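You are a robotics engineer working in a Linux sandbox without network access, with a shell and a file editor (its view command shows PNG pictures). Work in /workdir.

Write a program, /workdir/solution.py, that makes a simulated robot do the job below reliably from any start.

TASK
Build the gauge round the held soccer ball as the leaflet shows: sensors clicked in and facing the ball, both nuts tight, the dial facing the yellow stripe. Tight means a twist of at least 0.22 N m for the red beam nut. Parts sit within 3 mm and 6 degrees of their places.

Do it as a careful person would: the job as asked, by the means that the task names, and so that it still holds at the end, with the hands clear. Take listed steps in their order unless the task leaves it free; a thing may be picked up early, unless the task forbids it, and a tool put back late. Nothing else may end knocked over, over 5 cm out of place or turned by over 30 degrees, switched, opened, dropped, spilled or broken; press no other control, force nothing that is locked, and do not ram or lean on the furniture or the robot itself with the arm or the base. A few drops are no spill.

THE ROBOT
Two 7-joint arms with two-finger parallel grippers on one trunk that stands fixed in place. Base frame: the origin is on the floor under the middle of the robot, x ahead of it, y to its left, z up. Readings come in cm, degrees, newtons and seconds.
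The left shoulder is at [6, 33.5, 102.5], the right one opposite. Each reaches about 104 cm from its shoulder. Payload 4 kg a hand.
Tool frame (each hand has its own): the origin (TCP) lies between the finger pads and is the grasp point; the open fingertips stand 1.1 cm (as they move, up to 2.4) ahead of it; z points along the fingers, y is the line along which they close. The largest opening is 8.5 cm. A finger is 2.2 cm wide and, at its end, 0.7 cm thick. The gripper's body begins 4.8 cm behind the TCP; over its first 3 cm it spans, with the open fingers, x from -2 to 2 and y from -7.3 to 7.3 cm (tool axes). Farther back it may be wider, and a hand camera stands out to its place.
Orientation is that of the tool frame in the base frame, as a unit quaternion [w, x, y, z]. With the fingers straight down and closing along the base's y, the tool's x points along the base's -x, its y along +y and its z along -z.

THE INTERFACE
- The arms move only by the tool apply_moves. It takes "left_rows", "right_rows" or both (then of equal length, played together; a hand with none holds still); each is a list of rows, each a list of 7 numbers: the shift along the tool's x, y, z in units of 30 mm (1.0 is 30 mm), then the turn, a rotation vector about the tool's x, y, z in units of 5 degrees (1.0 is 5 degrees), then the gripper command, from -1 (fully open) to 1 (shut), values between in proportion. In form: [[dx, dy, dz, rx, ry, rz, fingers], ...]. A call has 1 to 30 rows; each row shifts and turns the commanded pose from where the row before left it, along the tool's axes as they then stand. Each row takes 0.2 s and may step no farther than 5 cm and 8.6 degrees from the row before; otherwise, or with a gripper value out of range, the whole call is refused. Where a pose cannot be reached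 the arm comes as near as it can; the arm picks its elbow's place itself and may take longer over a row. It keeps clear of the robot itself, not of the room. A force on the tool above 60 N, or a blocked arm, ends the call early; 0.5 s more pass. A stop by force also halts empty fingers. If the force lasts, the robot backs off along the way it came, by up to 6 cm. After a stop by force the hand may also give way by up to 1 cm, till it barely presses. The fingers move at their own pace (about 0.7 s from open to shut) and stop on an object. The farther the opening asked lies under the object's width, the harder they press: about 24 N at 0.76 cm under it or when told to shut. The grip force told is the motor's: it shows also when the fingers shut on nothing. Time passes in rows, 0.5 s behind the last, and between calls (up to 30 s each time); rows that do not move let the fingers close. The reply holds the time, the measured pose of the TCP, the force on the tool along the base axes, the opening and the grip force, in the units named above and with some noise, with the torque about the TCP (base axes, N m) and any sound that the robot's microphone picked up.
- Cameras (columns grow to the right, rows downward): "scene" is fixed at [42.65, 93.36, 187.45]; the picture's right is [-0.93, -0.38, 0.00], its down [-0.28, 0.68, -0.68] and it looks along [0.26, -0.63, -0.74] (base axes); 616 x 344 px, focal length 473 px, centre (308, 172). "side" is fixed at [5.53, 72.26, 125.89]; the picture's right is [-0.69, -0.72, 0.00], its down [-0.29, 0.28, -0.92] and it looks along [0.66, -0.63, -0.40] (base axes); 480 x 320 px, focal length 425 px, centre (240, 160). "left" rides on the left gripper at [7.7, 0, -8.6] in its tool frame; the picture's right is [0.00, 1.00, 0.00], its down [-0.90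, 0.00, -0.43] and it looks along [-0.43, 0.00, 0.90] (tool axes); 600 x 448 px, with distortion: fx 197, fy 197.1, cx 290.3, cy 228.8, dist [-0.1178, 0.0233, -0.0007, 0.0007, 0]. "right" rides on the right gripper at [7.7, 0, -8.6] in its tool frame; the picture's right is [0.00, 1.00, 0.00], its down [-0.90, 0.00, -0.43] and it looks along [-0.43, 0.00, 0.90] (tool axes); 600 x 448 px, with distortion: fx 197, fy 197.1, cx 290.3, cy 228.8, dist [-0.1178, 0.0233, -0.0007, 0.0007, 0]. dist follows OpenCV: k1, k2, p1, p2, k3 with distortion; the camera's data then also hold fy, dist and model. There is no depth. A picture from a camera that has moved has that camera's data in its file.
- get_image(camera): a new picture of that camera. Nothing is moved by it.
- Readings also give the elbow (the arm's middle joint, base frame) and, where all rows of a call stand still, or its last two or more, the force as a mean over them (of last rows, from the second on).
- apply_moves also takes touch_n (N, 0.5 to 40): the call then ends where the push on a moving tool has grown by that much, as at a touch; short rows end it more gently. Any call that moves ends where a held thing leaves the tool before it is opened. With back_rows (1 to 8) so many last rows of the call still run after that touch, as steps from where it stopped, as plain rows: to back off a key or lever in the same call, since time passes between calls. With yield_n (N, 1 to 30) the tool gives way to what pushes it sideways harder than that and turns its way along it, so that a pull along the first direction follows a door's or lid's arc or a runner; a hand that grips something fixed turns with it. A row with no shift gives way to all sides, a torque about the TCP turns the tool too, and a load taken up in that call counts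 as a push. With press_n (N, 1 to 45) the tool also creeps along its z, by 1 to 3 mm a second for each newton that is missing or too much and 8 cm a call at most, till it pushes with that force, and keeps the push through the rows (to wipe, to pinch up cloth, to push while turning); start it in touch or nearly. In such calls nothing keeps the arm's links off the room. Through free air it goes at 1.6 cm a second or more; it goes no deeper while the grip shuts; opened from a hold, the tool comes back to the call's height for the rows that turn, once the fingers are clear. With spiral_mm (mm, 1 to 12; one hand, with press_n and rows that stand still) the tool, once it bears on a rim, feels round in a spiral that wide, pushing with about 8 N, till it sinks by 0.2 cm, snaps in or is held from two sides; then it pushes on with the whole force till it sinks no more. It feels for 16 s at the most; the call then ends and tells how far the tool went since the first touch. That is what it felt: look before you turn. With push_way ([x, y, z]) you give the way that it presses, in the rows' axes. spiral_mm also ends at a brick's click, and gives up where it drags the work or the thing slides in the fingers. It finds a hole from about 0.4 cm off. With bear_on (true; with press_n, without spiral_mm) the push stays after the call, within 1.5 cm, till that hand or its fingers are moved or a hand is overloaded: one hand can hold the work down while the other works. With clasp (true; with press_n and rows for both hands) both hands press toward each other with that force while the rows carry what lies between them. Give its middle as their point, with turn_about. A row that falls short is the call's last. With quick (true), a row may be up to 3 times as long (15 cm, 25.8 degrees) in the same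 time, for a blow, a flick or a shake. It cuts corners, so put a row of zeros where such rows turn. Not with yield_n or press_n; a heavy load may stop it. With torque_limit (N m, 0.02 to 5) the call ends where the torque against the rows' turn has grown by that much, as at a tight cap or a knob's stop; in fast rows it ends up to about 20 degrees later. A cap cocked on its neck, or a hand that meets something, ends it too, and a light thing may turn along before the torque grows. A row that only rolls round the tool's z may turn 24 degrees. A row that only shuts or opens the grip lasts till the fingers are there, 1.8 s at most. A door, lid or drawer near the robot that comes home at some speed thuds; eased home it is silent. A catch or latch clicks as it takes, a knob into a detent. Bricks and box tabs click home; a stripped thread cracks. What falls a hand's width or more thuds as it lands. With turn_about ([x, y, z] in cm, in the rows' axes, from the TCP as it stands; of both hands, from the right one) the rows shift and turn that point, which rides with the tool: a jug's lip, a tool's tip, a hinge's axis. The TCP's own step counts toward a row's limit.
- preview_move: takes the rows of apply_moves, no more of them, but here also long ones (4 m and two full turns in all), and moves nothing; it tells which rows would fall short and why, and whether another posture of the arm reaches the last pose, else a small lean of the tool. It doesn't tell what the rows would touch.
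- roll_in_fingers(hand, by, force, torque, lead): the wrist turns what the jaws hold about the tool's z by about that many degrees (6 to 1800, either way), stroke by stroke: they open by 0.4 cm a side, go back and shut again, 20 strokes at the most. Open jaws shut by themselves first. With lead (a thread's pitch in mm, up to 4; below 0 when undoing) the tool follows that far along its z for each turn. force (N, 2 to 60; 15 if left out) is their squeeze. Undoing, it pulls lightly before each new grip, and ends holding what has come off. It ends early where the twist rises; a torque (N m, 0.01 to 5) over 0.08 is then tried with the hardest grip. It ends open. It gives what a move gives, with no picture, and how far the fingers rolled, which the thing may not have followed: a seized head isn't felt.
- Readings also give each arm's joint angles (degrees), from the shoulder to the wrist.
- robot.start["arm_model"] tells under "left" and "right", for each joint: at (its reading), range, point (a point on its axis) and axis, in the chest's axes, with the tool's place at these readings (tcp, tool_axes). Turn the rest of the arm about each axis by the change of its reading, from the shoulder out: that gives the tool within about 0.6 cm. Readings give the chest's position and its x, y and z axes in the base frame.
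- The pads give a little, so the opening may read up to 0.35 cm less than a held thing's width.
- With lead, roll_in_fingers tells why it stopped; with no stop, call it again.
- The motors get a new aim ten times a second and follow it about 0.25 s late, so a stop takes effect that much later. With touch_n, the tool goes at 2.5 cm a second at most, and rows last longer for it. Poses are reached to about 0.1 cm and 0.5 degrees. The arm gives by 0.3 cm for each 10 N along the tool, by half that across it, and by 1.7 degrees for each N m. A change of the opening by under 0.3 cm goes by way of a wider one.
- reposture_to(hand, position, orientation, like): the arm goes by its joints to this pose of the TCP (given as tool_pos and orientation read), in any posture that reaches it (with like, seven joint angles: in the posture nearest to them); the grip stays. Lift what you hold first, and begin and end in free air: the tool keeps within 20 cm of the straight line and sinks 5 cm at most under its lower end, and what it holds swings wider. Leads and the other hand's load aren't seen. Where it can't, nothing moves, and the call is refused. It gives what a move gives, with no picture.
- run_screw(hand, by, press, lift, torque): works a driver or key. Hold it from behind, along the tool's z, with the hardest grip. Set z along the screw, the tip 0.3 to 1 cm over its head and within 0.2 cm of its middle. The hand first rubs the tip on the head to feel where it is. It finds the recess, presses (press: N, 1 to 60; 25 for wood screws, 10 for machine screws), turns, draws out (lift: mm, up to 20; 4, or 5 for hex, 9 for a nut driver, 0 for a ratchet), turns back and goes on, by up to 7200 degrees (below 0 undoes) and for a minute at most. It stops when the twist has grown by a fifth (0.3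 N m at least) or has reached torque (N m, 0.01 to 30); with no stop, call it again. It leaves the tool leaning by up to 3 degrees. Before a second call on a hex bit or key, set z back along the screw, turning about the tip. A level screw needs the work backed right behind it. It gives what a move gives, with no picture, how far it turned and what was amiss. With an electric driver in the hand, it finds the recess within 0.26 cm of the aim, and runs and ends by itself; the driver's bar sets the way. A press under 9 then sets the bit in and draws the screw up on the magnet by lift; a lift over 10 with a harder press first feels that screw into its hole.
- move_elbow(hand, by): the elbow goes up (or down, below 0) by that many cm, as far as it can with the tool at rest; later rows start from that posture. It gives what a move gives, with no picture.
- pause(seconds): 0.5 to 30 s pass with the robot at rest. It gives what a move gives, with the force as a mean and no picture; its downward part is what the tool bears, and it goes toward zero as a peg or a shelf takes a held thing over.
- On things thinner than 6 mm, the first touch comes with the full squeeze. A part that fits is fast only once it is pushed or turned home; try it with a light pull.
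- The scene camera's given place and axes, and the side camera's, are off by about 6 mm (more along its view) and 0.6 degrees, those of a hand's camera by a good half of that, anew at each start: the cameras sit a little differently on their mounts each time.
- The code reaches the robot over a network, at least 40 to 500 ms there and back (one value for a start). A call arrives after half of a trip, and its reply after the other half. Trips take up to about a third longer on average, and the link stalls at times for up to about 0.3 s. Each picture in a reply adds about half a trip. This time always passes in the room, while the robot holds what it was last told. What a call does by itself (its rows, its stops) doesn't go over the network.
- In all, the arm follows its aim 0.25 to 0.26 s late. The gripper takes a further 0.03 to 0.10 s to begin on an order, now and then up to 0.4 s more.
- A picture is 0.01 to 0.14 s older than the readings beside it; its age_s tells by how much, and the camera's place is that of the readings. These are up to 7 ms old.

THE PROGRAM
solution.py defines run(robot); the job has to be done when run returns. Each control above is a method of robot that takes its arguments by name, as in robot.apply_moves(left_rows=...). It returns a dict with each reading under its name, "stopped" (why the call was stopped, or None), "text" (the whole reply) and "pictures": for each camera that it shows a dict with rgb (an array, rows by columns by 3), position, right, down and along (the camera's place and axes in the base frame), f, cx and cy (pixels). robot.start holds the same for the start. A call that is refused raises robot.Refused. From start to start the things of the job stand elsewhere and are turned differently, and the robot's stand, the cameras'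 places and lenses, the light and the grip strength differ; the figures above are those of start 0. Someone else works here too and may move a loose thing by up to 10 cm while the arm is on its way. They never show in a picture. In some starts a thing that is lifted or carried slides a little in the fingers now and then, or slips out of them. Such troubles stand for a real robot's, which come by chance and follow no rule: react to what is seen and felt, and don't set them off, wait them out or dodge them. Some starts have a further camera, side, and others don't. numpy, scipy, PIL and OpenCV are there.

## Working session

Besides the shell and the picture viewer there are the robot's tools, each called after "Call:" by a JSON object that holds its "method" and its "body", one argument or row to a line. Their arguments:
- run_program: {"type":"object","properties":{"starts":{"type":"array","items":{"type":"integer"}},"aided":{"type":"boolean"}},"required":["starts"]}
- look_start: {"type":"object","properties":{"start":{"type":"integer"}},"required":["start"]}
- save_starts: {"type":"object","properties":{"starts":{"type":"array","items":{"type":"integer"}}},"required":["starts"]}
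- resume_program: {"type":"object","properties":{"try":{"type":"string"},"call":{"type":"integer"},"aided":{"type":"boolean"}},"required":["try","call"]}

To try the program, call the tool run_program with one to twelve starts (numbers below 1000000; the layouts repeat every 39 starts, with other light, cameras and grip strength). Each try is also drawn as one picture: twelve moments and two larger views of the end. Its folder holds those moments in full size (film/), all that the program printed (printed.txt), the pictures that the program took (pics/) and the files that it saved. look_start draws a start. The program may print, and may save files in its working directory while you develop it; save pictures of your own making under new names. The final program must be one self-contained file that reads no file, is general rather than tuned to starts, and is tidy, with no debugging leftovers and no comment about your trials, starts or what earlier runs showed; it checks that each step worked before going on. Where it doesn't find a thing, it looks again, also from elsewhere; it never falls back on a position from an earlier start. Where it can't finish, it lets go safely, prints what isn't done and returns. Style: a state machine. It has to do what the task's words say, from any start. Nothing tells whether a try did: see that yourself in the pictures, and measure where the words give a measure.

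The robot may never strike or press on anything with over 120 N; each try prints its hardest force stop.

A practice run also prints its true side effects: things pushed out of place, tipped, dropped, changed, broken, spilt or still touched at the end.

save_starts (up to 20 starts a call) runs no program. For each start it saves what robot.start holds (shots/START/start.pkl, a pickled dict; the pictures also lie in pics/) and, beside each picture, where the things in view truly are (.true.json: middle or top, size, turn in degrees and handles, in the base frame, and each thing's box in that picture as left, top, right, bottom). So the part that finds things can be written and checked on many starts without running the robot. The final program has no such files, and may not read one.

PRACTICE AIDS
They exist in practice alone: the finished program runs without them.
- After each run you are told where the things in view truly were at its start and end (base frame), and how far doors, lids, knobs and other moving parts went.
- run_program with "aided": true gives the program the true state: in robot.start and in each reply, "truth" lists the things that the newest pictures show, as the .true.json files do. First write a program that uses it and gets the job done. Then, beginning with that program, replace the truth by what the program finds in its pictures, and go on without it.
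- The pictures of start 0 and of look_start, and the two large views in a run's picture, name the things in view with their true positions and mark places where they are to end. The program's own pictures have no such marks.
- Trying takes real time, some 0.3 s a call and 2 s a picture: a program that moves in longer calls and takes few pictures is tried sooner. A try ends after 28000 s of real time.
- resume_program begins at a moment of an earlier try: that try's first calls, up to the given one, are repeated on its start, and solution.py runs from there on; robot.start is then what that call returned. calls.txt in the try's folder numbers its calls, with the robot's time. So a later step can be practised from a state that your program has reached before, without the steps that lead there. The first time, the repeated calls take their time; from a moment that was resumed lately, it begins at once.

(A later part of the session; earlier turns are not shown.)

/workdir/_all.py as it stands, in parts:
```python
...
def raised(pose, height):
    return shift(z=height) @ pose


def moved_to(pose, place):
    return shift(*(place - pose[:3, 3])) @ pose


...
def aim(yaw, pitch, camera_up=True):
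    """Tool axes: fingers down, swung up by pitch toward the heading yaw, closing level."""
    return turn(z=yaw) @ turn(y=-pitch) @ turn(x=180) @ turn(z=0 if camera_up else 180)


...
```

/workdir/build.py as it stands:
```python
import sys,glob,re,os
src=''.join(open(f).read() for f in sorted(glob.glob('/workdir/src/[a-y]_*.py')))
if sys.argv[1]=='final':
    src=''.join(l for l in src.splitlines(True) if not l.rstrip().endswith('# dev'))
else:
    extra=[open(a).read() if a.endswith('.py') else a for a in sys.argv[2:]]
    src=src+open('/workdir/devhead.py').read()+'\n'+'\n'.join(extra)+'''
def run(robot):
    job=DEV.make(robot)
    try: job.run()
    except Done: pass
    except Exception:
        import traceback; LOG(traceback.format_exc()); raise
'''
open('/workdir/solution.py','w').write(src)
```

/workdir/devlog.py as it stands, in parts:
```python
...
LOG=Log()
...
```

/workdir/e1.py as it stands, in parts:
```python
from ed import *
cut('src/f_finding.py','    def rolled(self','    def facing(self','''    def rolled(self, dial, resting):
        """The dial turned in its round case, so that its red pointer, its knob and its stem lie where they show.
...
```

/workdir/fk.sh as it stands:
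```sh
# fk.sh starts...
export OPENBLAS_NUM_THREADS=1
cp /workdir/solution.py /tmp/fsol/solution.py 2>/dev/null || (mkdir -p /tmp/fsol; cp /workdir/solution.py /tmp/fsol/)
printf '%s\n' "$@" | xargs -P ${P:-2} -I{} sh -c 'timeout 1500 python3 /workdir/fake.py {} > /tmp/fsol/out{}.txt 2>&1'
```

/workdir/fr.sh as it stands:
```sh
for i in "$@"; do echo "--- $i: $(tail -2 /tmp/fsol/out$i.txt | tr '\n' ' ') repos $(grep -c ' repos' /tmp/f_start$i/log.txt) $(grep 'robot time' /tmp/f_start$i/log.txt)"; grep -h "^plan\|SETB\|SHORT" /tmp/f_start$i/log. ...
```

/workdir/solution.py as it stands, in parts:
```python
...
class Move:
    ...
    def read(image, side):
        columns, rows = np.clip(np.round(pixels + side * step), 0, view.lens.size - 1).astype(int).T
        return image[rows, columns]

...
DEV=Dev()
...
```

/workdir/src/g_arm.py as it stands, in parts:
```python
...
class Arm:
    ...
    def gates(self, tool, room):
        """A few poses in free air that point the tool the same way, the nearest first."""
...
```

Call:
{"method": "run_program", "body": {
  "starts": [37,38,8,21,29,14],
  "aided": true
}}

```text
start 37: the program ran to its end; ended at 291 s after 161 calls; force stops 0; side effects: none; picture: runs/033_start37/film.png
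truly, at the start (base frame, cm): profile post middle [72.1, 18.3, 75.5], turned -97.0 degrees; square spacer middle [80.4, -38.9, 77.0], turned -86.0 degrees; sensor carrier middle [63.8, -39.0, 75.3], turned -91.0 degrees; profile post middle [71.3, 25.0, 75.5], turned -91.0 degrees; square spacer middle [85.5, -46.0, 77.0], turned -83.0 degrees; sensor carrier middle [66.5, -52.0, 75.3], turned -74.0 degrees; gauge beam middle [77.0, 34.7, 74.8], turned -7.0 degrees; gauge bush middle [55.5, -5.8, 75.2], turned -62.0 degrees; dial gauge middle [55.8, -48.0, 80.4], turned -91.0 degrees; distance sensor middle [56.0, -35.9, 79.3], turned -91.0 degrees; red beam nut middle [59.7, 10.8, 74.9], turned -109.0 degrees; distance sensor middle [55.9, -41.4, 79.3], turned -91.0 degrees; red beam nut middle [60.2, -28.9, 74.9], turned -89.0 degrees; soccer ball middle [71.8, -9.8, 90.1], turned 150.0 degrees; gauge block middle [55.9, -41.9, 76.1], turned -91.0 degrees
truly, at the end (base frame, cm): profile post middle [71.8, -27.3, 90.5], turned -90.0 degrees; square spacer middle [80.4, -38.9, 77.0], turned -86.0 degrees; sensor carrier middle [63.8, -39.0, 75.3], turned -91.0 degrees; profile post middle [71.8, 7.7, 90.5], turned -90.0 degrees; square spacer middle [85.5, -46.0, 77.0], turned -83.0 degrees; sensor carrier middle [66.5, -52.0, 75.3], turned -74.0 degrees; gauge beam middle [71.8, -9.9, 103.8], turned -90.0 degrees; gauge bush middle [71.8, -9.9, 104.4], turned -71.0 degrees; dial gauge middle [71.7, -9.9, 107.0], turned -90.0 degrees; distance sensor middle [56.0, -35.9, 79.3], turned -91.0 degrees; red beam nut middle [59.7, 10.8, 74.9], turned -109.0 degrees; distance sensor middle [55.9, -41.4, 79.3], turned -91.0 degrees; red beam nut middle [60.2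, -28.9, 74.9], turned -89.0 degrees; gauge block middle [55.9, -41.9, 76.1], turned -91.0 degrees
The gauge is built.

start 38: the program ran to its end; ended at 339 s after 191 calls; force stops 0; side effects: none; picture: runs/033_start38/film.png
truly, at the start (base frame, cm): profile post middle [78.1, 17.7, 75.5], turned -99.0 degrees; square spacer middle [74.3, -39.3, 77.0], turned -97.0 degrees; sensor carrier middle [66.6, -40.0, 75.3], turned -91.0 degrees; profile post middle [71.7, 25.3, 75.5], turned -89.0 degrees; square spacer middle [67.9, -49.4, 77.0], turned -103.0 degrees; sensor carrier middle [77.4, -55.0, 75.3], turned -109.0 degrees; gauge beam middle [77.0, 34.7, 74.8], turned 2.0 degrees; gauge bush middle [61.9, -0.5, 75.2], turned -114.0 degrees; dial gauge middle [56.4, -49.5, 80.4], turned -95.0 degrees; distance sensor middle [57.4, -37.5, 79.3], turned -95.0 degrees; red beam nut middle [57.4, 12.3, 74.9], turned -111.0 degrees; distance sensor middle [56.9, -42.9, 79.3], turned -95.0 degrees; red beam nut middle [60.0, -29.0, 74.9], turned -83.0 degrees; soccer ball middle [71.8, -9.8, 90.1], turned 150.0 degrees
truly, at the end (base frame, cm): profile post middle [71.8, -27.3, 90.5], turned -90.0 degrees; square spacer middle [74.3, -39.3, 77.0], turned -97.0 degrees; sensor carrier middle [66.6, -40.0, 75.3], turned -91.0 degrees; profile post middle [71.8, 7.7, 90.5], turned -90.0 degrees; square spacer middle [67.9, -49.4, 77.0], turned -103.0 degrees; sensor carrier middle [77.4, -55.0, 75.3], turned -109.0 degrees; gauge beam middle [71.7, -9.7, 103.8], turned -90.0 degrees; gauge bush middle [71.7, -9.7, 104.4], turned -104.0 degrees; dial gauge middle [71.7, -9.7, 107.0], turned -90.0 degrees; distance sensor middle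 [57.4, -37.5, 79.3], turned -95.0 degrees; red beam nut middle [57.4, 12.3, 74.9], turned -111.0 degrees; distance sensor middle [56.9, -43.0, 79.3], turned -95.0 degrees; red beam nut middle [60.0, -29.0, 74.9], turned -83.0 degrees; gauge block middle [56.9, -43.5, 76.1], turned -95.0 degrees
right post: stopped in row 11 (left hand): the held thing left the tool; the commanded pose is now the measured one
The gauge is built.

start 8: the program ran to its end; ended at 298 s after 158 calls; force stops 0; side effects: none; picture: runs/033_start8/film.png
truly, at the start (base frame, cm): profile post middle [70.3, 17.5, 75.5], turned -93.0 degrees; square spacer middle [79.5, -36.4, 77.0], turned -124.0 degrees; sensor carrier middle [67.3, -38.1, 75.3], turned -86.0 degrees; profile post middle [68.0, 24.6, 75.5], turned -85.0 degrees; square spacer middle [82.7, -47.0, 77.0], turned -121.0 degrees; sensor carrier middle [68.6, -54.6, 75.3], turned -125.0 degrees; gauge beam middle [74.3, 33.4, 74.8], turned -8.0 degrees; gauge bush middle [62.2, -0.2, 75.2], turned -107.0 degrees; dial gauge middle [56.2, -48.7, 80.4], turned -100.0 degrees; distance sensor middle [58.3, -36.8, 79.3], turned -100.0 degrees; red beam nut middle [61.7, 10.0, 74.9], turned -85.0 degrees; distance sensor middle [57.3, -42.2, 79.3], turned -100.0 degrees; red beam nut middle [58.3, -28.8, 74.9], turned -90.0 degrees; soccer ball middle [71.8, -9.8, 90.1], turned 150.0 degrees; gauge block middle [57.2, -42.7, 76.1], turned -100.0 degrees
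truly, at the end (base frame, cm): profile post middle [71.8, -27.3, 90.5], turned -90.0 degrees; square spacer middle [79.5, -36.4, 77.0], turned -124.0 degrees; sensor carrier middle [67.3, -38.1, 75.3], turned -86.0 degrees; profile post middle [71.8, 7.7, 90.5], turned -90.0 degrees; square spacer middle [82.7, -47.0, 77.0], turned -121.0 degrees; sensor carrier middle [68.6, -54.6, 75.3], turned -125.0 degrees; gauge beam middle [71.8, -9.9, 103.8], turned -90.0 degrees; gauge bush middle [71.7, -9.9, 104.4], turned -105.0 degrees; dial gauge middle [71.7, -9.9, 107.0], turned -90.0 degrees; distance sensor middle [58.3, -36.8, 79.3], turned -100.0 degrees; red beam nut middle [61.7, 10.0, 74.9], turned -85.0 degrees; distance sensor middle [57.3, -42.2, 79.3], turned -100.0 degrees; red beam nut middle [58.3, -28.8, 74.9], turned -90.0 degrees; gauge block middle [57.2, -42.7, 76.1], turned -100.0 degrees
The gauge is built.

start 21: the program ran to its end; ended at 347 s after 169 calls; force stops 0; side effects: none; picture: runs/033_start21/film.png
truly, at the start (base frame, cm): profile post middle [74.0, 18.6, 75.5], turned -93.0 degrees; square spacer middle [80.9, -41.4, 77.0], turned -121.0 degrees; sensor carrier middle [68.2, -39.9, 75.3], turned -95.0 degrees; profile post middle [74.7, 24.2, 75.5], turned -90.0 degrees; square spacer middle [80.9, -49.3, 77.0], turned -112.0 degrees; sensor carrier middle [65.9, -54.2, 75.3], turned -86.0 degrees; gauge beam middle [77.3, 30.9, 74.8], turned -2.0 degrees; gauge bush middle [58.7, -1.9, 75.2], turned -75.0 degrees; dial gauge middle [58.2, -49.6, 80.4], turned -86.0 degrees; distance sensor middle [57.3, -37.5, 79.3], turned -86.0 degrees; red beam nut middle [57.3, 9.7, 74.9], turned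 -95.0 degrees; distance sensor middle [57.7, -43.0, 79.3], turned -86.0 degrees; red beam nut middle [58.0, -29.3, 74.9], turned -93.0 degrees; soccer ball middle [71.8, -9.8, 90.1], turned 150.0 degrees; gauge block middle [57.8, -43.5, 76.1], turned -86.0 degrees
truly, at the end (base frame, cm): profile post middle [71.8, 7.7, 90.5], turned -90.0 degrees; square spacer middle [80.9, -41.4, 77.0], turned -121.0 degrees; sensor carrier middle [68.2, -39.9, 75.3], turned -95.0 degrees; profile post middle [71.8, -27.3, 90.5], turned -90.0 degrees; square spacer middle [80.9, -49.3, 77.0], turned -112.0 degrees; sensor carrier middle [65.9, -54.2, 75.3], turned -86.0 degrees; gauge beam middle [71.8, -9.9, 103.8], turned -90.0 degrees; gauge bush middle [71.9, -9.8, 104.4], turned -72.0 degrees; dial gauge middle [71.9, -9.8, 107.0], turned -90.0 degrees; distance sensor middle [57.3, -37.5, 79.3], turned -86.0 degrees; red beam nut middle [57.3, 9.7, 74.9], turned -95.0 degrees; distance sensor middle [57.7, -43.0, 79.3], turned -86.0 degrees; red beam nut middle [58.0, -29.3, 74.9], turned -93.0 degrees; gauge block middle [57.8, -43.5, 76.1], turned -86.0 degrees
right post: stopped in row 8 (left hand): the held thing left the tool; the commanded pose is now the measured one
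The gauge is built.

start 29: the program ran to its end; ended at 332 s after 163 calls; force stops 0; side effects: none; picture: runs/033_start29/film.png
truly, at the start (base frame, cm): profile post middle [77.7, 18.1, 75.5], turned -87.0 degrees; square spacer middle [84.9, -36.8, 77.0], turned -127.0 degrees; sensor carrier middle [65.9, -38.9, 75.3], turned -95.0 degrees; profile post middle [70.5, 23.7, 75.5], turned -91.0 degrees; square spacer middle [77.7, -46.9, 77.0], turned -88.0 degrees; sensor carrier middle [65.8, -55.4, 75.3], turned -89.0 degrees; gauge beam middle [76.4, 31.2, 74.8], turned 5.0 degrees; gauge bush middle [59.5, -10.9, 75.2], turned -106.0 degrees; dial gauge middle [58.3, -55.5, 80.4], turned -90.0 degrees; distance sensor middle [58.2, -43.4, 79.3], turned -90.0 degrees; red beam nut middle [58.5, 10.0, 74.9], turned -102.0 degrees; distance sensor middle [58.3, -48.9, 79.3], turned -90.0 degrees; red beam nut middle [54.7, -31.2, 74.9], turned -78.0 degrees; soccer ball middle [71.8, -9.8, 90.1], turned 150.0 degrees; gauge block middle [58.3, -49.4, 76.1], turned -90.0 degrees
truly, at the end (base frame, cm): profile post middle [71.8, 7.7, 90.5], turned -90.0 degrees; square spacer middle [84.9, -36.8, 77.0], turned -127.0 degrees; sensor carrier middle [65.9, -38.9, 75.3], turned -95.0 degrees; profile post middle [71.8, -27.3, 90.5], turned -90.0 degrees; square spacer middle [77.7, -46.9, 77.0], turned -88.0 degrees; sensor carrier middle [65.8, -55.4, 75.3], turned -89.0 degrees; gauge beam middle [71.7, -9.9, 103.8], turned -90.0 degrees; gauge bush middle [71.7, -9.9, 104.4], turned -116.0 degrees; dial gauge middle [71.8, -9.8, 107.0], turned -90.0 degrees; distance sensor middle [58.2, -43.4, 79.3], turned -90.0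 degrees; red beam nut middle [58.5, 10.0, 74.9], turned -102.0 degrees; distance sensor middle [58.3, -48.9, 79.3], turned -90.0 degrees; red beam nut middle [54.7, -31.2, 74.9], turned -78.0 degrees; gauge block middle [58.3, -49.4, 76.1], turned -90.0 degrees
The gauge is built.

start 14: the program ran to its end; ended at 350 s after 171 calls; force stops 0; side effects: none; picture: runs/033_start14/film.png
truly, at the start (base frame, cm): profile post middle [72.8, 19.5, 75.5], turned -93.0 degrees; square spacer middle [86.0, -32.2, 77.0], turned -119.0 degrees; sensor carrier middle [64.3, -39.8, 75.3], turned -94.0 degrees; profile post middle [74.2, 25.0, 75.5], turned -90.0 degrees; square spacer middle [71.4, -45.8, 77.0], turned -91.0 degrees; sensor carrier middle [70.0, -55.8, 75.3], turned -80.0 degrees; gauge beam middle [76.9, 33.2, 74.8], turned 10.0 degrees; gauge bush middle [60.2, -10.5, 75.2], turned -99.0 degrees; dial gauge middle [56.7, -54.7, 80.4], turned -87.0 degrees; distance sensor middle [56.0, -42.6, 79.3], turned -87.0 degrees; red beam nut middle [56.5, 10.8, 74.9], turned -79.0 degrees; distance sensor middle [56.3, -48.1, 79.3], turned -87.0 degrees; red beam nut middle [58.3, -32.9, 74.9], turned -82.0 degrees; soccer ball middle [71.8, -9.8, 90.1], turned 150.0 degrees; gauge block middle [56.3, -48.6, 76.1], turned -87.0 degrees
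truly, at the end (base frame, cm): profile post middle [71.8, -27.3, 90.5], turned -90.0 degrees; square spacer middle [86.0, -32.2, 77.0], turned -119.0 degrees; sensor carrier middle [64.3, -39.8, 75.3], turned -94.0 degrees; profile post middle [71.8, 7.7, 90.5], turned -90.0 degrees; square spacer middle [71.4, -45.8, 77.0], turned -91.0 degrees; sensor carrier middle [70.0, -55.8, 75.3], turned -80.0 degrees; gauge beam middle [71.8, -9.9, 103.8], turned -90.0 degrees; gauge bush middle [71.8, -9.9, 104.4], turned -91.0 degrees; dial gauge middle [71.8, -10.0, 107.0], turned -90.0 degrees; distance sensor middle [56.0, -42.6, 79.3], turned -87.0 degrees; red beam nut middle [56.5, 10.8, 74.9], turned -79.0 degrees; distance sensor middle [56.3, -48.1, 79.3], turned -87.0 degrees; red beam nut middle [58.3, -32.9, 74.9], turned -82.0 degrees; gauge block middle [56.3, -48.6, 76.1], turned -87.0 degrees
right post: the fingers met something on their way to it
The gauge is built.
```

```bash
cd /workdir; for s in 37 38 8 21 29 14; do echo "--- $s"; awk '/== dial\/plan/{f=1} f' runs/033_start$s/log.txt | grep -E "plan|match|height|SETB" | cut -c1-190; done
```

```text
--- 37
== dial/plan n 126 cpu 52 mem 304
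plan True right 5.20 0.28 p[ 55.4 -47.9  82.5] yaw-0 pitch40 camdown 7.40 -> p[ 71.4  -9.7 109. ] yaw-0 pitch40 camdown 7.40
  match approach [-0.07 -0.08  0.01][ 1.  -0.  -0.2] sup 0.88 n 105 sc 0.53 ERR [-0.01  0.06  0.11] tilt 1/1
  match alone [-0.01 -0.03  0.02][-0.   0.  -0.6] sup 0.99 n 95 sc 0.70 ERR [-0.02  0.02  0.13] tilt 1/1
  match between [-0.02 -0.03  0.02][ 0.   0.  -0.8] sup 0.91 n 196 sc 0.67 ERR [-0.02  0.03  0.13] tilt 1/1
  match hold [-0.01 -0.01 -0.01][ 0.4  0.5 -0.2] sup 0.95 n 84 sc 0.68 ERR [-0.04 -0.03  0.16] tilt 1/1 prior [-0.03  0.    0.16]
height 0.04
  match hold [-0.01 -0.01 -0.01][0.1 0.4 0.1] sup 0.98 n 86 sc 0.65 ERR [0.   0.04 0.09] tilt 0/0 prior [0.01 0.06 0.08]
  match inspect [-0.18 -0.15  0.08][0.4 0.3 0.3] sup 0.87 n 104 sc 0.47 ERR [-0.02  0.09  0.11] tilt 0/1
  match face 6.3 [0.09 0.07 0.01][-0.4 -0.3 -0.1] sup 0.89 n 98 sc 0.50 ERR [0.08 0.15 0.12] tilt 0/0
--- 38
== dial/plan n 160 cpu 62 mem 303
plan True right 5.05 0.00 p[ 55.8 -49.4  82.8] yaw-6 pitch30 camdown 7.40 -> p[ 71.3  -9.6 109.2] yaw-0 pitch30 camdown 7.40
  match approach [ 0.11 -0.1  -0.  ][ 1.5 -0.1  1.2] sup 0.85 n 102 sc 0.51 ERR [-0.04 -0.01  0.11] tilt 1/1
  match alone [-0.01 -0.02  0.02][ 0.   0.  -0.4] sup 0.87 n 96 sc 0.67 ERR [-0.05 -0.03  0.13] tilt 1/1
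  match between [-0.01 -0.02  0.02][-0.  -0.  -0.4] sup 0.85 n 195 sc 0.66 ERR [-0.05 -0.03  0.13] tilt 1/1
  match hold [ 0.04  0.   -0.05][-0.  -1.3  0.2] sup 0.89 n 89 sc 0.55 ERR [-0.04 -0.02  0.09] tilt 0/1 prior [-0.03 -0.03  0.06]
height 0.06
  match hold [ 0.04  0.   -0.05][-0.  -1.2  0.2] sup 0.89 n 89 sc 0.54 ERR [-0.01  0.02  0.09] tilt 0/1 prior [-0.    0.01  0.06]
  match inspect [ 0.07 -0.06  0.03][-0.2  0.5 -0.4] sup 0.84 n 101 sc 0.47 ERR [ 0.04 -0.    0.02] tilt 0/1
  match face 6.4 [-0.1   0.16  0.  ][ 0.6 -0.3  0.2] sup 0.92 n 101 sc 0.53 ERR [-0.05  0.17  0.02] tilt 0/1
--- 8
== dial/plan n 128 cpu 51 mem 309
plan True right 5.10 0.04 p[ 55.7 -48.6  82.8] yaw-9 pitch30 camdown 7.40 -> p[ 71.3  -9.8 109.2] yaw-0 pitch30 camdown 7.40
  match approach [ 0.02 -0.04 -0.01][ 0.5 -0.1 -0.5] sup 0.87 n 104 sc 0.55 ERR [-0.07  0.    0.13] tilt 1/1
  match alone [-0.01  0.04  0.02][ 0.   0.  -0.1] sup 0.93 n 100 sc 0.63 ERR [-0.08  0.04  0.15] tilt 1/1
  match between [-0.01  0.03  0.01][ 0.  -0.   0.3] sup 0.89 n 202 sc 0.64 ERR [-0.08  0.03  0.14] tilt 1/1
  match hold [ 0.   -0.01 -0.04][-1.1 -0.6  1.1] sup 0.95 n 95 sc 0.52 ERR [ 0.03 -0.02  0.1 ] tilt 1/1 prior [ 0.02 -0.07  0.07]
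height 0.13
  match hold [ 0.  0. -0.][ 0.  -0.  -0.1] sup 0.94 n 94 sc 0.52 ERR [-0.01  0.02  0.11] tilt 1/0 prior [-0.    0.02  0.11]
  match inspect [ 0.05 -0.1  -0.  ][-0.1  0.4  0.2] sup 0.87 n 104 sc 0.52 ERR [ 0.07  0.02 -0.02] tilt 0/0
  match face 6.2 [-0.06  0.07  0.01][ 0.9 -0.3  0.1] sup 0.88 n 105 sc 0.49 ERR [ 0.02  0.11 -0.01] tilt 0/1
--- 21
== dial/plan n 139 cpu 62 mem 305
plan True right 5.00 0.03 p[ 57.9 -49.6  82.8] yaw5 pitch30 camdown 7.40 -> p[ 71.5  -9.8 109.3] yaw-0 pitch30 camdown 7.40
  match approach [-0.13 -0.03 -0.01][ 1.   0.1 -0.2] sup 0.92 n 110 sc 0.56 ERR [0.01 0.02 0.12] tilt 1/1
  match alone [0.05 0.02 0.01][ 0.  -0.  -0.2] sup 0.81 n 87 sc 0.62 ERR [0.06 0.04 0.13] tilt 1/1
  match between [0.04 0.01 0.01][ 0.  -0.  -0.1] sup 0.84 n 191 sc 0.63 ERR [0.05 0.03 0.12] tilt 1/1
  match hold [ 0.01 -0.01 -0.06][ 0.1 -0.5  0. ] sup 0.86 n 86 sc 0.57 ERR [0.02 0.   0.08] tilt 0/0 prior [0.04 0.01 0.03]
height 0.01
  match hold [ 0.   -0.   -0.05][ 0.6 -0.3 -0.1] sup 0.81 n 81 sc 0.56 ERR [-0.05  0.01  0.06] tilt 0/1 prior [-0.03  0.03  0.02]
  match inspect [ 0.02 -0.06 -0.06][0.4 0.  0.1] sup 0.83 n 100 sc 0.46 ERR [ 0.   -0.05 -0.01] tilt 0/0
  match face 6.3 [0.07 0.08 0.11][-0.2 -0.2  0.3] sup 0.88 n 105 sc 0.57 ERR [0.08 0.02 0.1 ] tilt 0/0
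--- 29
== dial/plan n 134 cpu 49 mem 305
plan True right 5.19 0.07 p[ 57.7 -55.6  82.5] yaw-1 pitch40 camdown 7.40 -> p[ 71.2  -9.9 109. ] yaw0 pitch40 camdown 7.40
  match approach [0.1  0.06 0.01][1.  0.1 1.3] sup 0.85 n 100 sc 0.46 ERR [ 0.01 -0.02  0.15] tilt 1/1
  match alone [-0.07  0.01  0.03][-0.   0.   0.1] sup 1.00 n 96 sc 0.72 ERR [-0.06 -0.02  0.17] tilt 1/1
  match between [-0.07  0.    0.03][0.  0.  0.1] sup 0.92 n 195 sc 0.65 ERR [-0.06 -0.02  0.17] tilt 1/1
  match hold [ 0.01 -0.    0.02][ 0.5  0.2 -0.2] sup 0.94 n 83 sc 0.66 ERR [-0.09 -0.05  0.15] tilt 0/1 prior [-0.09 -0.03  0.17]
height 0.07
  match hold [ 0.01 -0.    0.02][ 0.4  0.3 -0.3] sup 0.95 n 84 sc 0.64 ERR [-0.04 -0.06  0.12] tilt 0/1 prior [-0.03 -0.04  0.14]
  match inspect [-0.02 -0.01  0.06][-0.5  0.4 -0.3] sup 0.93 n 100 sc 0.35 ERR [-0.14 -0.09  0.1 ] tilt 0/1
  match face 6.2 [-0.01 -0.03 -0.08][ 0.7 -0.1  0.2] sup 0.86 n 103 sc 0.50 ERR [-0.15 -0.1   0.02] tilt 0/0
--- 14
== dial/plan n 139 cpu 62 mem 304
plan True right 5.16 0.04 p[ 56.3 -54.9  82.7] yaw3 pitch30 camdown 7.40 -> p[ 71.4  -9.9 109.2] yaw-0 pitch30 camdown 7.40
  match approach [0.02 0.11 0.  ][1.  0.1 0.4] sup 0.79 n 95 sc 0.45 ERR [0.02 0.01 0.08] tilt 1/1
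  match alone [-0.03  0.02  0.03][-0.   0.  -0.3] sup 0.96 n 104 sc 0.57 ERR [-0.01  0.02  0.11] tilt 1/1
  match between [-0.03  0.01  0.03][-0.   0.   0.6] sup 0.85 n 193 sc 0.57 ERR [-0.01  0.02  0.11] tilt 1/1
  match hold [ 0.04  0.   -0.07][0.1 0.  0. ] sup 0.90 n 90 sc 0.45 ERR [ 0.02 -0.04  0.14] tilt 0/0 prior [ 0.09 -0.04  0.1 ]
height 0.05
  match hold [ 0.04  0.   -0.07][-0.3 -0.   0.2] sup 0.89 n 89 sc 0.41 ERR [0.01 0.04 0.08] tilt 0/1 prior [0.08 0.02 0.04]
  match inspect [ 0.05 -0.09 -0.11][-0.3  1.7 -0.1] sup 0.81 n 97 sc 0.42 ERR [ 0.05  0.01 -0.09] tilt 0/2
  match face 6.4 [ 0.01 -0.08  0.13][ 0.5 -0.7 -0.1] sup 0.85 n 102 sc 0.44 ERR [ 0.09 -0.06  0.04] tilt 0/1
```

```bash
cd /workdir && python3 build.py final && wc solution.py && grep -n "DEV\|LOG\|# dev\|pickle\|open(" solution.py; python3 -m pyflakes solution.py 2>&1 | head; awk 'length>130{print FILENAME": "FNR": "length}' solution.py; sed -n 1,40p solution.py; grep -n -i "start [0-9]\|trial\|earlier run\|tried" solution.py; cp solution.py sol_034.py; rm -rf src_034; cp -r src src_034; df -h /workdir | tail -1
```

```text
  2820  17316 145305 solution.py
python3.13: No module named pyflakes
solution.py: 2109: 140
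"""Builds the ball gauge round the held soccer ball, in the order of the leaflet.

Lengths are in cm, forces in N and angles in degrees unless a name says otherwise.
A pose is a 4 x 4 matrix that takes a part's or a tool's own axes to the base frame.
"""
import copy
import functools
import itertools
import math

import cv2
import numpy as np
from scipy.spatial.transform import Rotation

cv2.setNumThreads(1)
DICE = np.random.default_rng(1)

# --------------------------------------------------------------------------- poses

UP = np.array([0.0, 0.0, 1.0])


def shift(x=0.0, y=0.0, z=0.0):
    pose = np.eye(4)
    pose[:3, 3] = x, y, z
    return pose


def turn(x=0.0, y=0.0, z=0.0):
    """The pose that turns about the rotation vector (x, y, z)."""
    pose = np.eye(4)
    pose[:3, :3] = cv2.Rodrigues(np.radians([x, y, z], dtype=float))[0]
    return pose


def nudge(six):
    """The pose for three shifts and a rotation vector."""
    pose = turn(*six[3:])
    pose[:3, 3] = six[:3]
    return pose
932:        """Corners improved by trial, from coarse to fine, and their costs; the best come first."""
1596:        """Improves the best few unlike poses by trial, from coarse to fine."""
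/dev/vda        252G   21G   62G  25% /
```

```bash
cd /workdir && sed -n 2100,2115p solution.py; grep -n "def grips" -A8 src/g_arm.py; cat > t_unused.py <<'EOF'
import ast,re,sys
src=open('solution.py').read(); t=ast.parse(src)
names=set()
for n in ast.walk(t):
    if isinstance(n,(ast.FunctionDef,ast.ClassDef)): names.add(n.name)
for n in t.body:
    if isinstance(n,ast.Assign):
        for x in ast.walk(n.targets[0]):
            if isinstance(x,ast.Name): names.add(x.id)
for n in sorted(names):
    if len(re.findall(r'\b'+n+r'\b',src))<2: print('unused',n)
import builtins,symtable
st=symtable.symtable(src,'s','exec'); G={s.get_name() for s in st.get_symbols() if s.is_assigned() or s.is_imported() or s.is_namespace()}
def walk(s):
    for y in s.get_symbols():
        if y.is_global() and y.is_referenced() and y.get_name() not in G and not hasattr(builtins,y.get_name()): print('undefined',y.get_name(),s.get_name())
        if s.get_type()=='function' and y.is_local() and y.is_assigned() and not y.is_referenced() and y.get_name()!='_' and not any(y.get_name() in c.get_identifiers() for c in s.get_children()): print('unused local',y.get_name(),s.get_name())
    for c in s.get_children(): walk(c)
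walk(st)
EOF
python3 t_unused.py
```

```text
        for _ in range(4):
            if np.isfinite(costs.min()):
                yield poses[costs.argmin()]
                costs[np.linalg.norm(GATES - GATES[costs.argmin()], axis=1) < 16] = np.inf

    def retreats(self, room):
        """Rows that take the hand into free air, and the posture in which they end."""
        if room.tool_gaps(self.aimed[None], self.balls() + [0, 0, 0, 4])[0] >= ROOMY:
            yield [], self.posture
        for gate in (raised(self.aimed, 8), *self.gates(self.aimed, room), next(self.gates(moved_to(aim(0, 10), self.aimed[:3, 3]), room))):
            rows = Way(self.chain, room, self.balls(), self.aimed, gate, CARES[-1] if self.load else 0).rows()
            if rows is not None:
                trail, strains = self.chain.trace(self.posture[None], rows, room)
                if strains[0] < 4:
                    yield rows, trail[-1, 0]

45:    def grips(self, width):
46-        """Whether the fingers stand as far apart as they do on a part of this width. The round dial may have slid a little."""
47-        return abs(self.opening - width + 0.1) < (0.18 * width if self.load and self.load.kind is DIAL else 0.35)
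48-
49-    def twist(self, axis):
50-        """The torque on the tool about an upright axis through a point, in N m."""
51-        lever = (self.tool[:3, 3] - axis) / 100
52-        return (self.reading("wrist_torque") + np.cross(lever, self.reading("wrist_force")))[2]
53-
unused local frame balls
unused local half gripper_balls
unused local tip gripper_balls
unused local hinge gripper_balls
unused local knuckle gripper_balls
unused local crank gripper_balls
unused local share gripper_balls
unused local wrist rough_postures
unused local arm rough_postures
unused local tool grips_across
unused local ball calibrate
unused local mount calibrate
unused local poses proposals
unused local place matches
unused local middle variants
unused local way variants
unused local frame on_platforms
unused local half on_platforms
unused local middle find_leaflet
unused local yaws free_places
unused local way back_out
unused local readings __init__
unused local sign lookouts
unused local middle lookouts
unused local aside survey
unused local ends fetches
unused local judge fetches
```

```bash
cd /workdir && python3 - <<'EOF'
p='src/g_arm.py'; s=open(p).read()
a='''        for gate in (raised(self.aimed, 8), *self.gates(self.aimed, room), next(self.gates(moved_to(aim(0, 10), self.aimed[:3, 3]), room))):
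'''
b='''        upright = moved_to(aim(0, 10), self.aimed[:3, 3])
        for gate in (raised(self.aimed, 8), *self.gates(self.aimed, room), next(self.gates(upright, room))):
'''
assert a in s; s=s.replace(a,b); open(p,'w').write(s)
for p in ('src/d_motion.py','src/f_finding.py'):
    s=open(p).read(); s=s.replace('improved by trial, from','improved by random changes, from').replace('poses by trial, from','poses by random changes, from'); open(p,'w').write(s)
EOF
grep -n "def gates" -A14 src/g_arm.py; grep -n "by random changes" -A12 src/*.py | cut -c1-170
```

```text
201:    def gates(self, tool, room):
202-        """A few poses in free air that point the tool the same way, the nearest first."""
203-        poses = np.array([moved_to(tool, place) for place in GATES])
204-        wrists = GATES - self.chain.hand * tool[:3, 2]
205-        reach = np.linalg.norm(wrists - self.chain.shoulder, axis=1)
206-        costs = np.linalg.norm(GATES - tool[:3, 3], axis=1) + 4 * np.maximum(np.maximum(46 - reach, reach - 64), 0)
207-        costs += 3 * np.maximum(26 - wrists[:, 0], 0) + 20 * self.chain.rough_postures(poses)[1].min(1)
208-        costs[room.tool_gaps(poses, self.balls() + [0, 0, 0, 7]) < ROOMY] = np.inf
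209-        for _ in range(4):
210-            if np.isfinite(costs.min()):
211-                yield poses[costs.argmin()]
212-                costs[np.linalg.norm(GATES - GATES[costs.argmin()], axis=1) < 16] = np.inf
213-
214-    def retreats(self, room):
215-        """Rows that take the hand into free air, and the posture in which they end."""
src/d_motion.py:283:        """Corners improved by random changes, from coarse to fine, and their costs; the best come first."""
src/d_motion.py-284-        balls, free = fewer(self.balls), np.array([1, 1, 1, 1, self.care > CARES[-1]])
src/d_motion.py-285-        for size in np.geomspace(9, 1.5, rounds):
src/d_motion.py-286-            costs = self.costs(corners, balls)
src/d_motion.py-287-            best = corners[np.argsort(costs)[:10]]
src/d_motion.py-288-            shape = count, *best.shape[1:]
src/d_motion.py-289-            steps = DICE.normal(0, size, shape) * free * (DICE.random(shape) < 0.9 / shape[1])
src/d_motion.py-290-            corners = np.concatenate([best, best[DICE.integers(10, size=count)] + steps])
src/d_motion.py-291-        return best, np.sort(costs)[:10]
src/d_motion.py-292-
src/d_motion.py-293-    def best_corners(self, count=270):
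src/d_motion.py-294-        """A few good sets of corners, the best first."""
src/d_motion.py-295-        corners = np.linspace(*self.ends, 5)[None, 1:-1]
--
src/f_finding.py:241:        """Improves the best few unlike poses by random changes, from coarse to fine."""
src/f_finding.py-242-        scores, heads = self.scores(poses, 4), []
src/f_finding.py-243-        middles = carry(poses, self.kind.middle[None])[:, 0]
src/f_finding.py-244-        while len(heads) < families and scores.max(initial=0) > 0.15:
src/f_finding.py-245-            best = scores.argmax()
src/f_finding.py-246-            heads.append(poses[best])
src/f_finding.py-247-            turned = np.abs(poses[:, :3, :3] - poses[best, :3, :3]).max((1, 2)) > 0.5
src/f_finding.py-248-            away = np.abs((middles - middles[best]) @ poses[best, :3, :3])
src/f_finding.py-249-            scores[(away < np.maximum(self.kind.extent / 2, 1.5)).all(1) & (~turned | self.kind.long)] = 0
src/f_finding.py-250-        heads = np.reshape(heads, (-1, 4, 4))
src/f_finding.py-251-        for scale, reach in ((1, 4), (0.7, 3), (0.4, 3), (0.25, 2), (0.12, 1.5)):
src/f_finding.py-252-            if len(heads):
src/f_finding.py-253-                young = jostle(np.repeat(heads, 60, 0), freedom.pivot, freedom.frame, freedom.spread * scale)
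```

```bash
cd /workdir && python3 - <<'EOF'
p='src/g_arm.py'; s=open(p).read()
a='''        upright = moved_to(aim(0, 10), self.aimed[:3, 3])
        for gate in (raised(self.aimed, 8), *self.gates(self.aimed, room), next(self.gates(upright, room))):
'''
b='''        downward = self.gates(moved_to(aim(0, 10), self.aimed[:3, 3]), room)
        for gate in (raised(self.aimed, 8), *self.gates(self.aimed, room), *itertools.islice(downward, 1)):
'''
assert a in s; s=s.replace(a,b); open(p,'w').write(s)
EOF
grep -n "next(" src/*.py | cut -c1-190
python3 build.py dev && timeout 500 sh fk.sh 3 17
```

```text
src/h_job.py:191:        place = next((part.last_seen for part in lost if part.last_seen is not None), bench.base[:3, 3])
src/h_job.py:227:        self.step = next((step for step in self.steps if not step.done), None)
```

```bash
cd /workdir && sh fr.sh 3 17; python3 build.py final && grep -c "DEV\|LOG" solution.py; python3 t_unused.py | grep -v local; cp solution.py sol_034.py; rm -rf src_034; cp -r src src_034
```

```text
--- 3: The gauge is built.  repos 37 robot time 703.72 cpu 83.74
plan True left 4.53 0.14 p[71.3 18.9 76.9] yaw-23 pitch0 camup 4.80 -> p[ 70.4 -27.3  87.2] yaw-0 pitch90 camup 4.80
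plan True left 3.48 0.27 p[69.8 24.9 76.9] yaw-124 pitch0 camdown 4.80 -> p[70.4  7.7 87.2] yaw-0 pitch90 camup 4.80
plan True right 3.01 0.26 p[ 79.6 -34.6  79.2] yaw30 pitch60 camup 5.80 -> p[ 71.2 -27.3  85.4] yaw-0 pitch60 camup 5.80
plan True right 6.32 0.28 p[ 86.6 -35.8  80.3] yaw59 pitch50 camup 5.80 -> p[69.8  7.7 86.5] yaw0 pitch50 camup 5.80
plan False right 12.50 0.11 p[ 66.3 -47.7  77. ] yaw-90 pitch20 camup 6.20 -> p[ 57.1 -20.6  77. ] yaw60 pitch20 camup 6.20
plan True right 5.88 1.39 p[ 57.  -20.8  77.2] yaw60 pitch70 camup 6.20 -> p[ 71.8 -28.   89.4] yaw90 pitch70 camup 6.20
plan False right 7.76 0.37 p[ 67.1 -37.1  77.2] yaw87 pitch30 camup 6.20 -> p[62.  16.8 77.2] yaw90 pitch30 camup 6.20
plan True left 2.72 0.02 p[62.  18.1 76.8] yaw-90 pitch60 camup 6.20 -> p[71.8  8.3 89. ] yaw-90 pitch60 camup 6.20
plan True right 6.48 0.12 p[ 58.6 -36.   82.2] yaw-174 pitch25 camup 4.20 -> p[ 70.1 -23.2  93.4] yaw6 pitch25 camup 2.80
plan True right 6.16 0.29 p[ 55.7 -41.9  82.2] yaw6 pitch35 camup 3.40 -> p[70.2  3.6 93.4] yaw-5 pitch35 camup 2.80
plan True left 6.26 0.40 p[75.8 32.3 76.6] yaw-4 pitch55 camup 4.80 -> p[ 71.8  -8.7 105.6] yaw-90 pitch55 camup 4.80
plan True right 5.98 0.00 p[ 58.3 -29.4  77.2] yaw90 pitch30 camup 5.20 -> p[ 71.5 -27.8 107.8] yaw60 pitch30 camup 5.20
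plan True left 6.72 0.00 p[55.9 10.3 77.1] yaw69 pitch40 camup 5.20 -> p[ 71.2   7.3 107.7] yaw30 pitch40 camup 5.20
plan True left 5.47 0.02 p[55.2  2.7 77.2] yaw42 pitch70 camup 4.40 -> p[ 70.4 -10.2 106.9] yaw15 pitch70 camup 4.40
plan True right 4.78 0.12 p[ 57.9 -48.2  81.9] yaw6 pitch40 camdown 7.40 -> p[ 71.6  -9.8 108.4] yaw0 pitch40 camdown 7.40
--- 17: The gauge is built.  repos 53 robot time 759.65 cpu 75.30
plan True left 4.57 0.11 p[70.9 18.9 76.9] yaw-125 pitch0 camdown 4.80 -> p[ 70.4 -27.3  89.2] yaw-0 pitch90 camup 4.80
plan True left 3.56 0.31 p[76.4 26.6 77.2] yaw-3 pitch10 camup 4.80 -> p[70.1  7.7 88.9] yaw0 pitch100 camup 4.80
plan True right 3.13 0.30 p[ 83.1 -43.9  79.2] yaw-8 pitch60 camup 5.80 -> p[ 71.2 -27.3  85.4] yaw-0 pitch60 camup 5.80
plan True right 5.01 0.34 p[ 81.8 -35.1  79.4] yaw57 pitch50 camdown 5.80 -> p[71.4  7.7 85.6] yaw0 pitch50 camdown 5.80
plan False right 11.84 0.20 p[ 66.9 -47.2  77.4] yaw-85 pitch0 camdown 6.20 -> p[ 57.3 -20.2  77.4] yaw60 pitch0 camdown 6.20
plan True right 5.84 1.44 p[ 57.  -20.8  77.2] yaw60 pitch70 camup 6.20 -> p[ 71.8 -28.   89.4] yaw90 pitch70 camup 6.20
plan False right 7.89 0.43 p[ 67.3 -36.6  77.2] yaw98 pitch20 camup 6.20 -> p[62.  16.9 77.2] yaw90 pitch20 camup 6.20
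plan True left 2.72 0.02 p[62.  18.1 76.8] yaw-90 pitch60 camup 6.20 -> p[71.8  8.3 89. ] yaw-90 pitch60 camup 6.20
plan True right 7.35 0.43 p[ 60.7 -43.3  82.2] yaw173 pitch25 camup 4.20 -> p[ 70.1 -23.2  93.4] yaw6 pitch25 camup 2.80
plan True right 6.26 0.28 p[ 56.5 -48.3  82.2] yaw-7 pitch35 camup 4.20 -> p[70.2  3.6 93.4] yaw-5 pitch35 camup 2.80
plan True left 6.30 0.58 p[75.8 33.6 76.6] yaw-3 pitch55 camup 4.80 -> p[ 71.8  -8.7 105.6] yaw-90 pitch55 camup 4.80
plan True right 5.85 0.00 p[ 59.5 -31.2  77.2] yaw67 pitch30 camup 5.20 -> p[ 71.5 -27.8 107.8] yaw60 pitch30 camup 5.20
plan True left 6.93 0.10 p[56.8 12.1 77.1] yaw-49 pitch40 camup 5.20 -> p[ 71.2   7.3 107.7] yaw30 pitch40 camup 5.20
plan True left 5.47 0.02 p[54.5  1.9 77.2] yaw43 pitch70 camup 4.40 -> p[ 70.4 -10.2 106.9] yaw15 pitch70 camup 4.40
plan True right 5.00 0.04 p[ 57.1 -55.1  82.2] yaw-7 pitch30 camdown 7.40 -> p[ 71.5  -9.8 108.7] yaw0 pitch30 camdown 7.40
0
```

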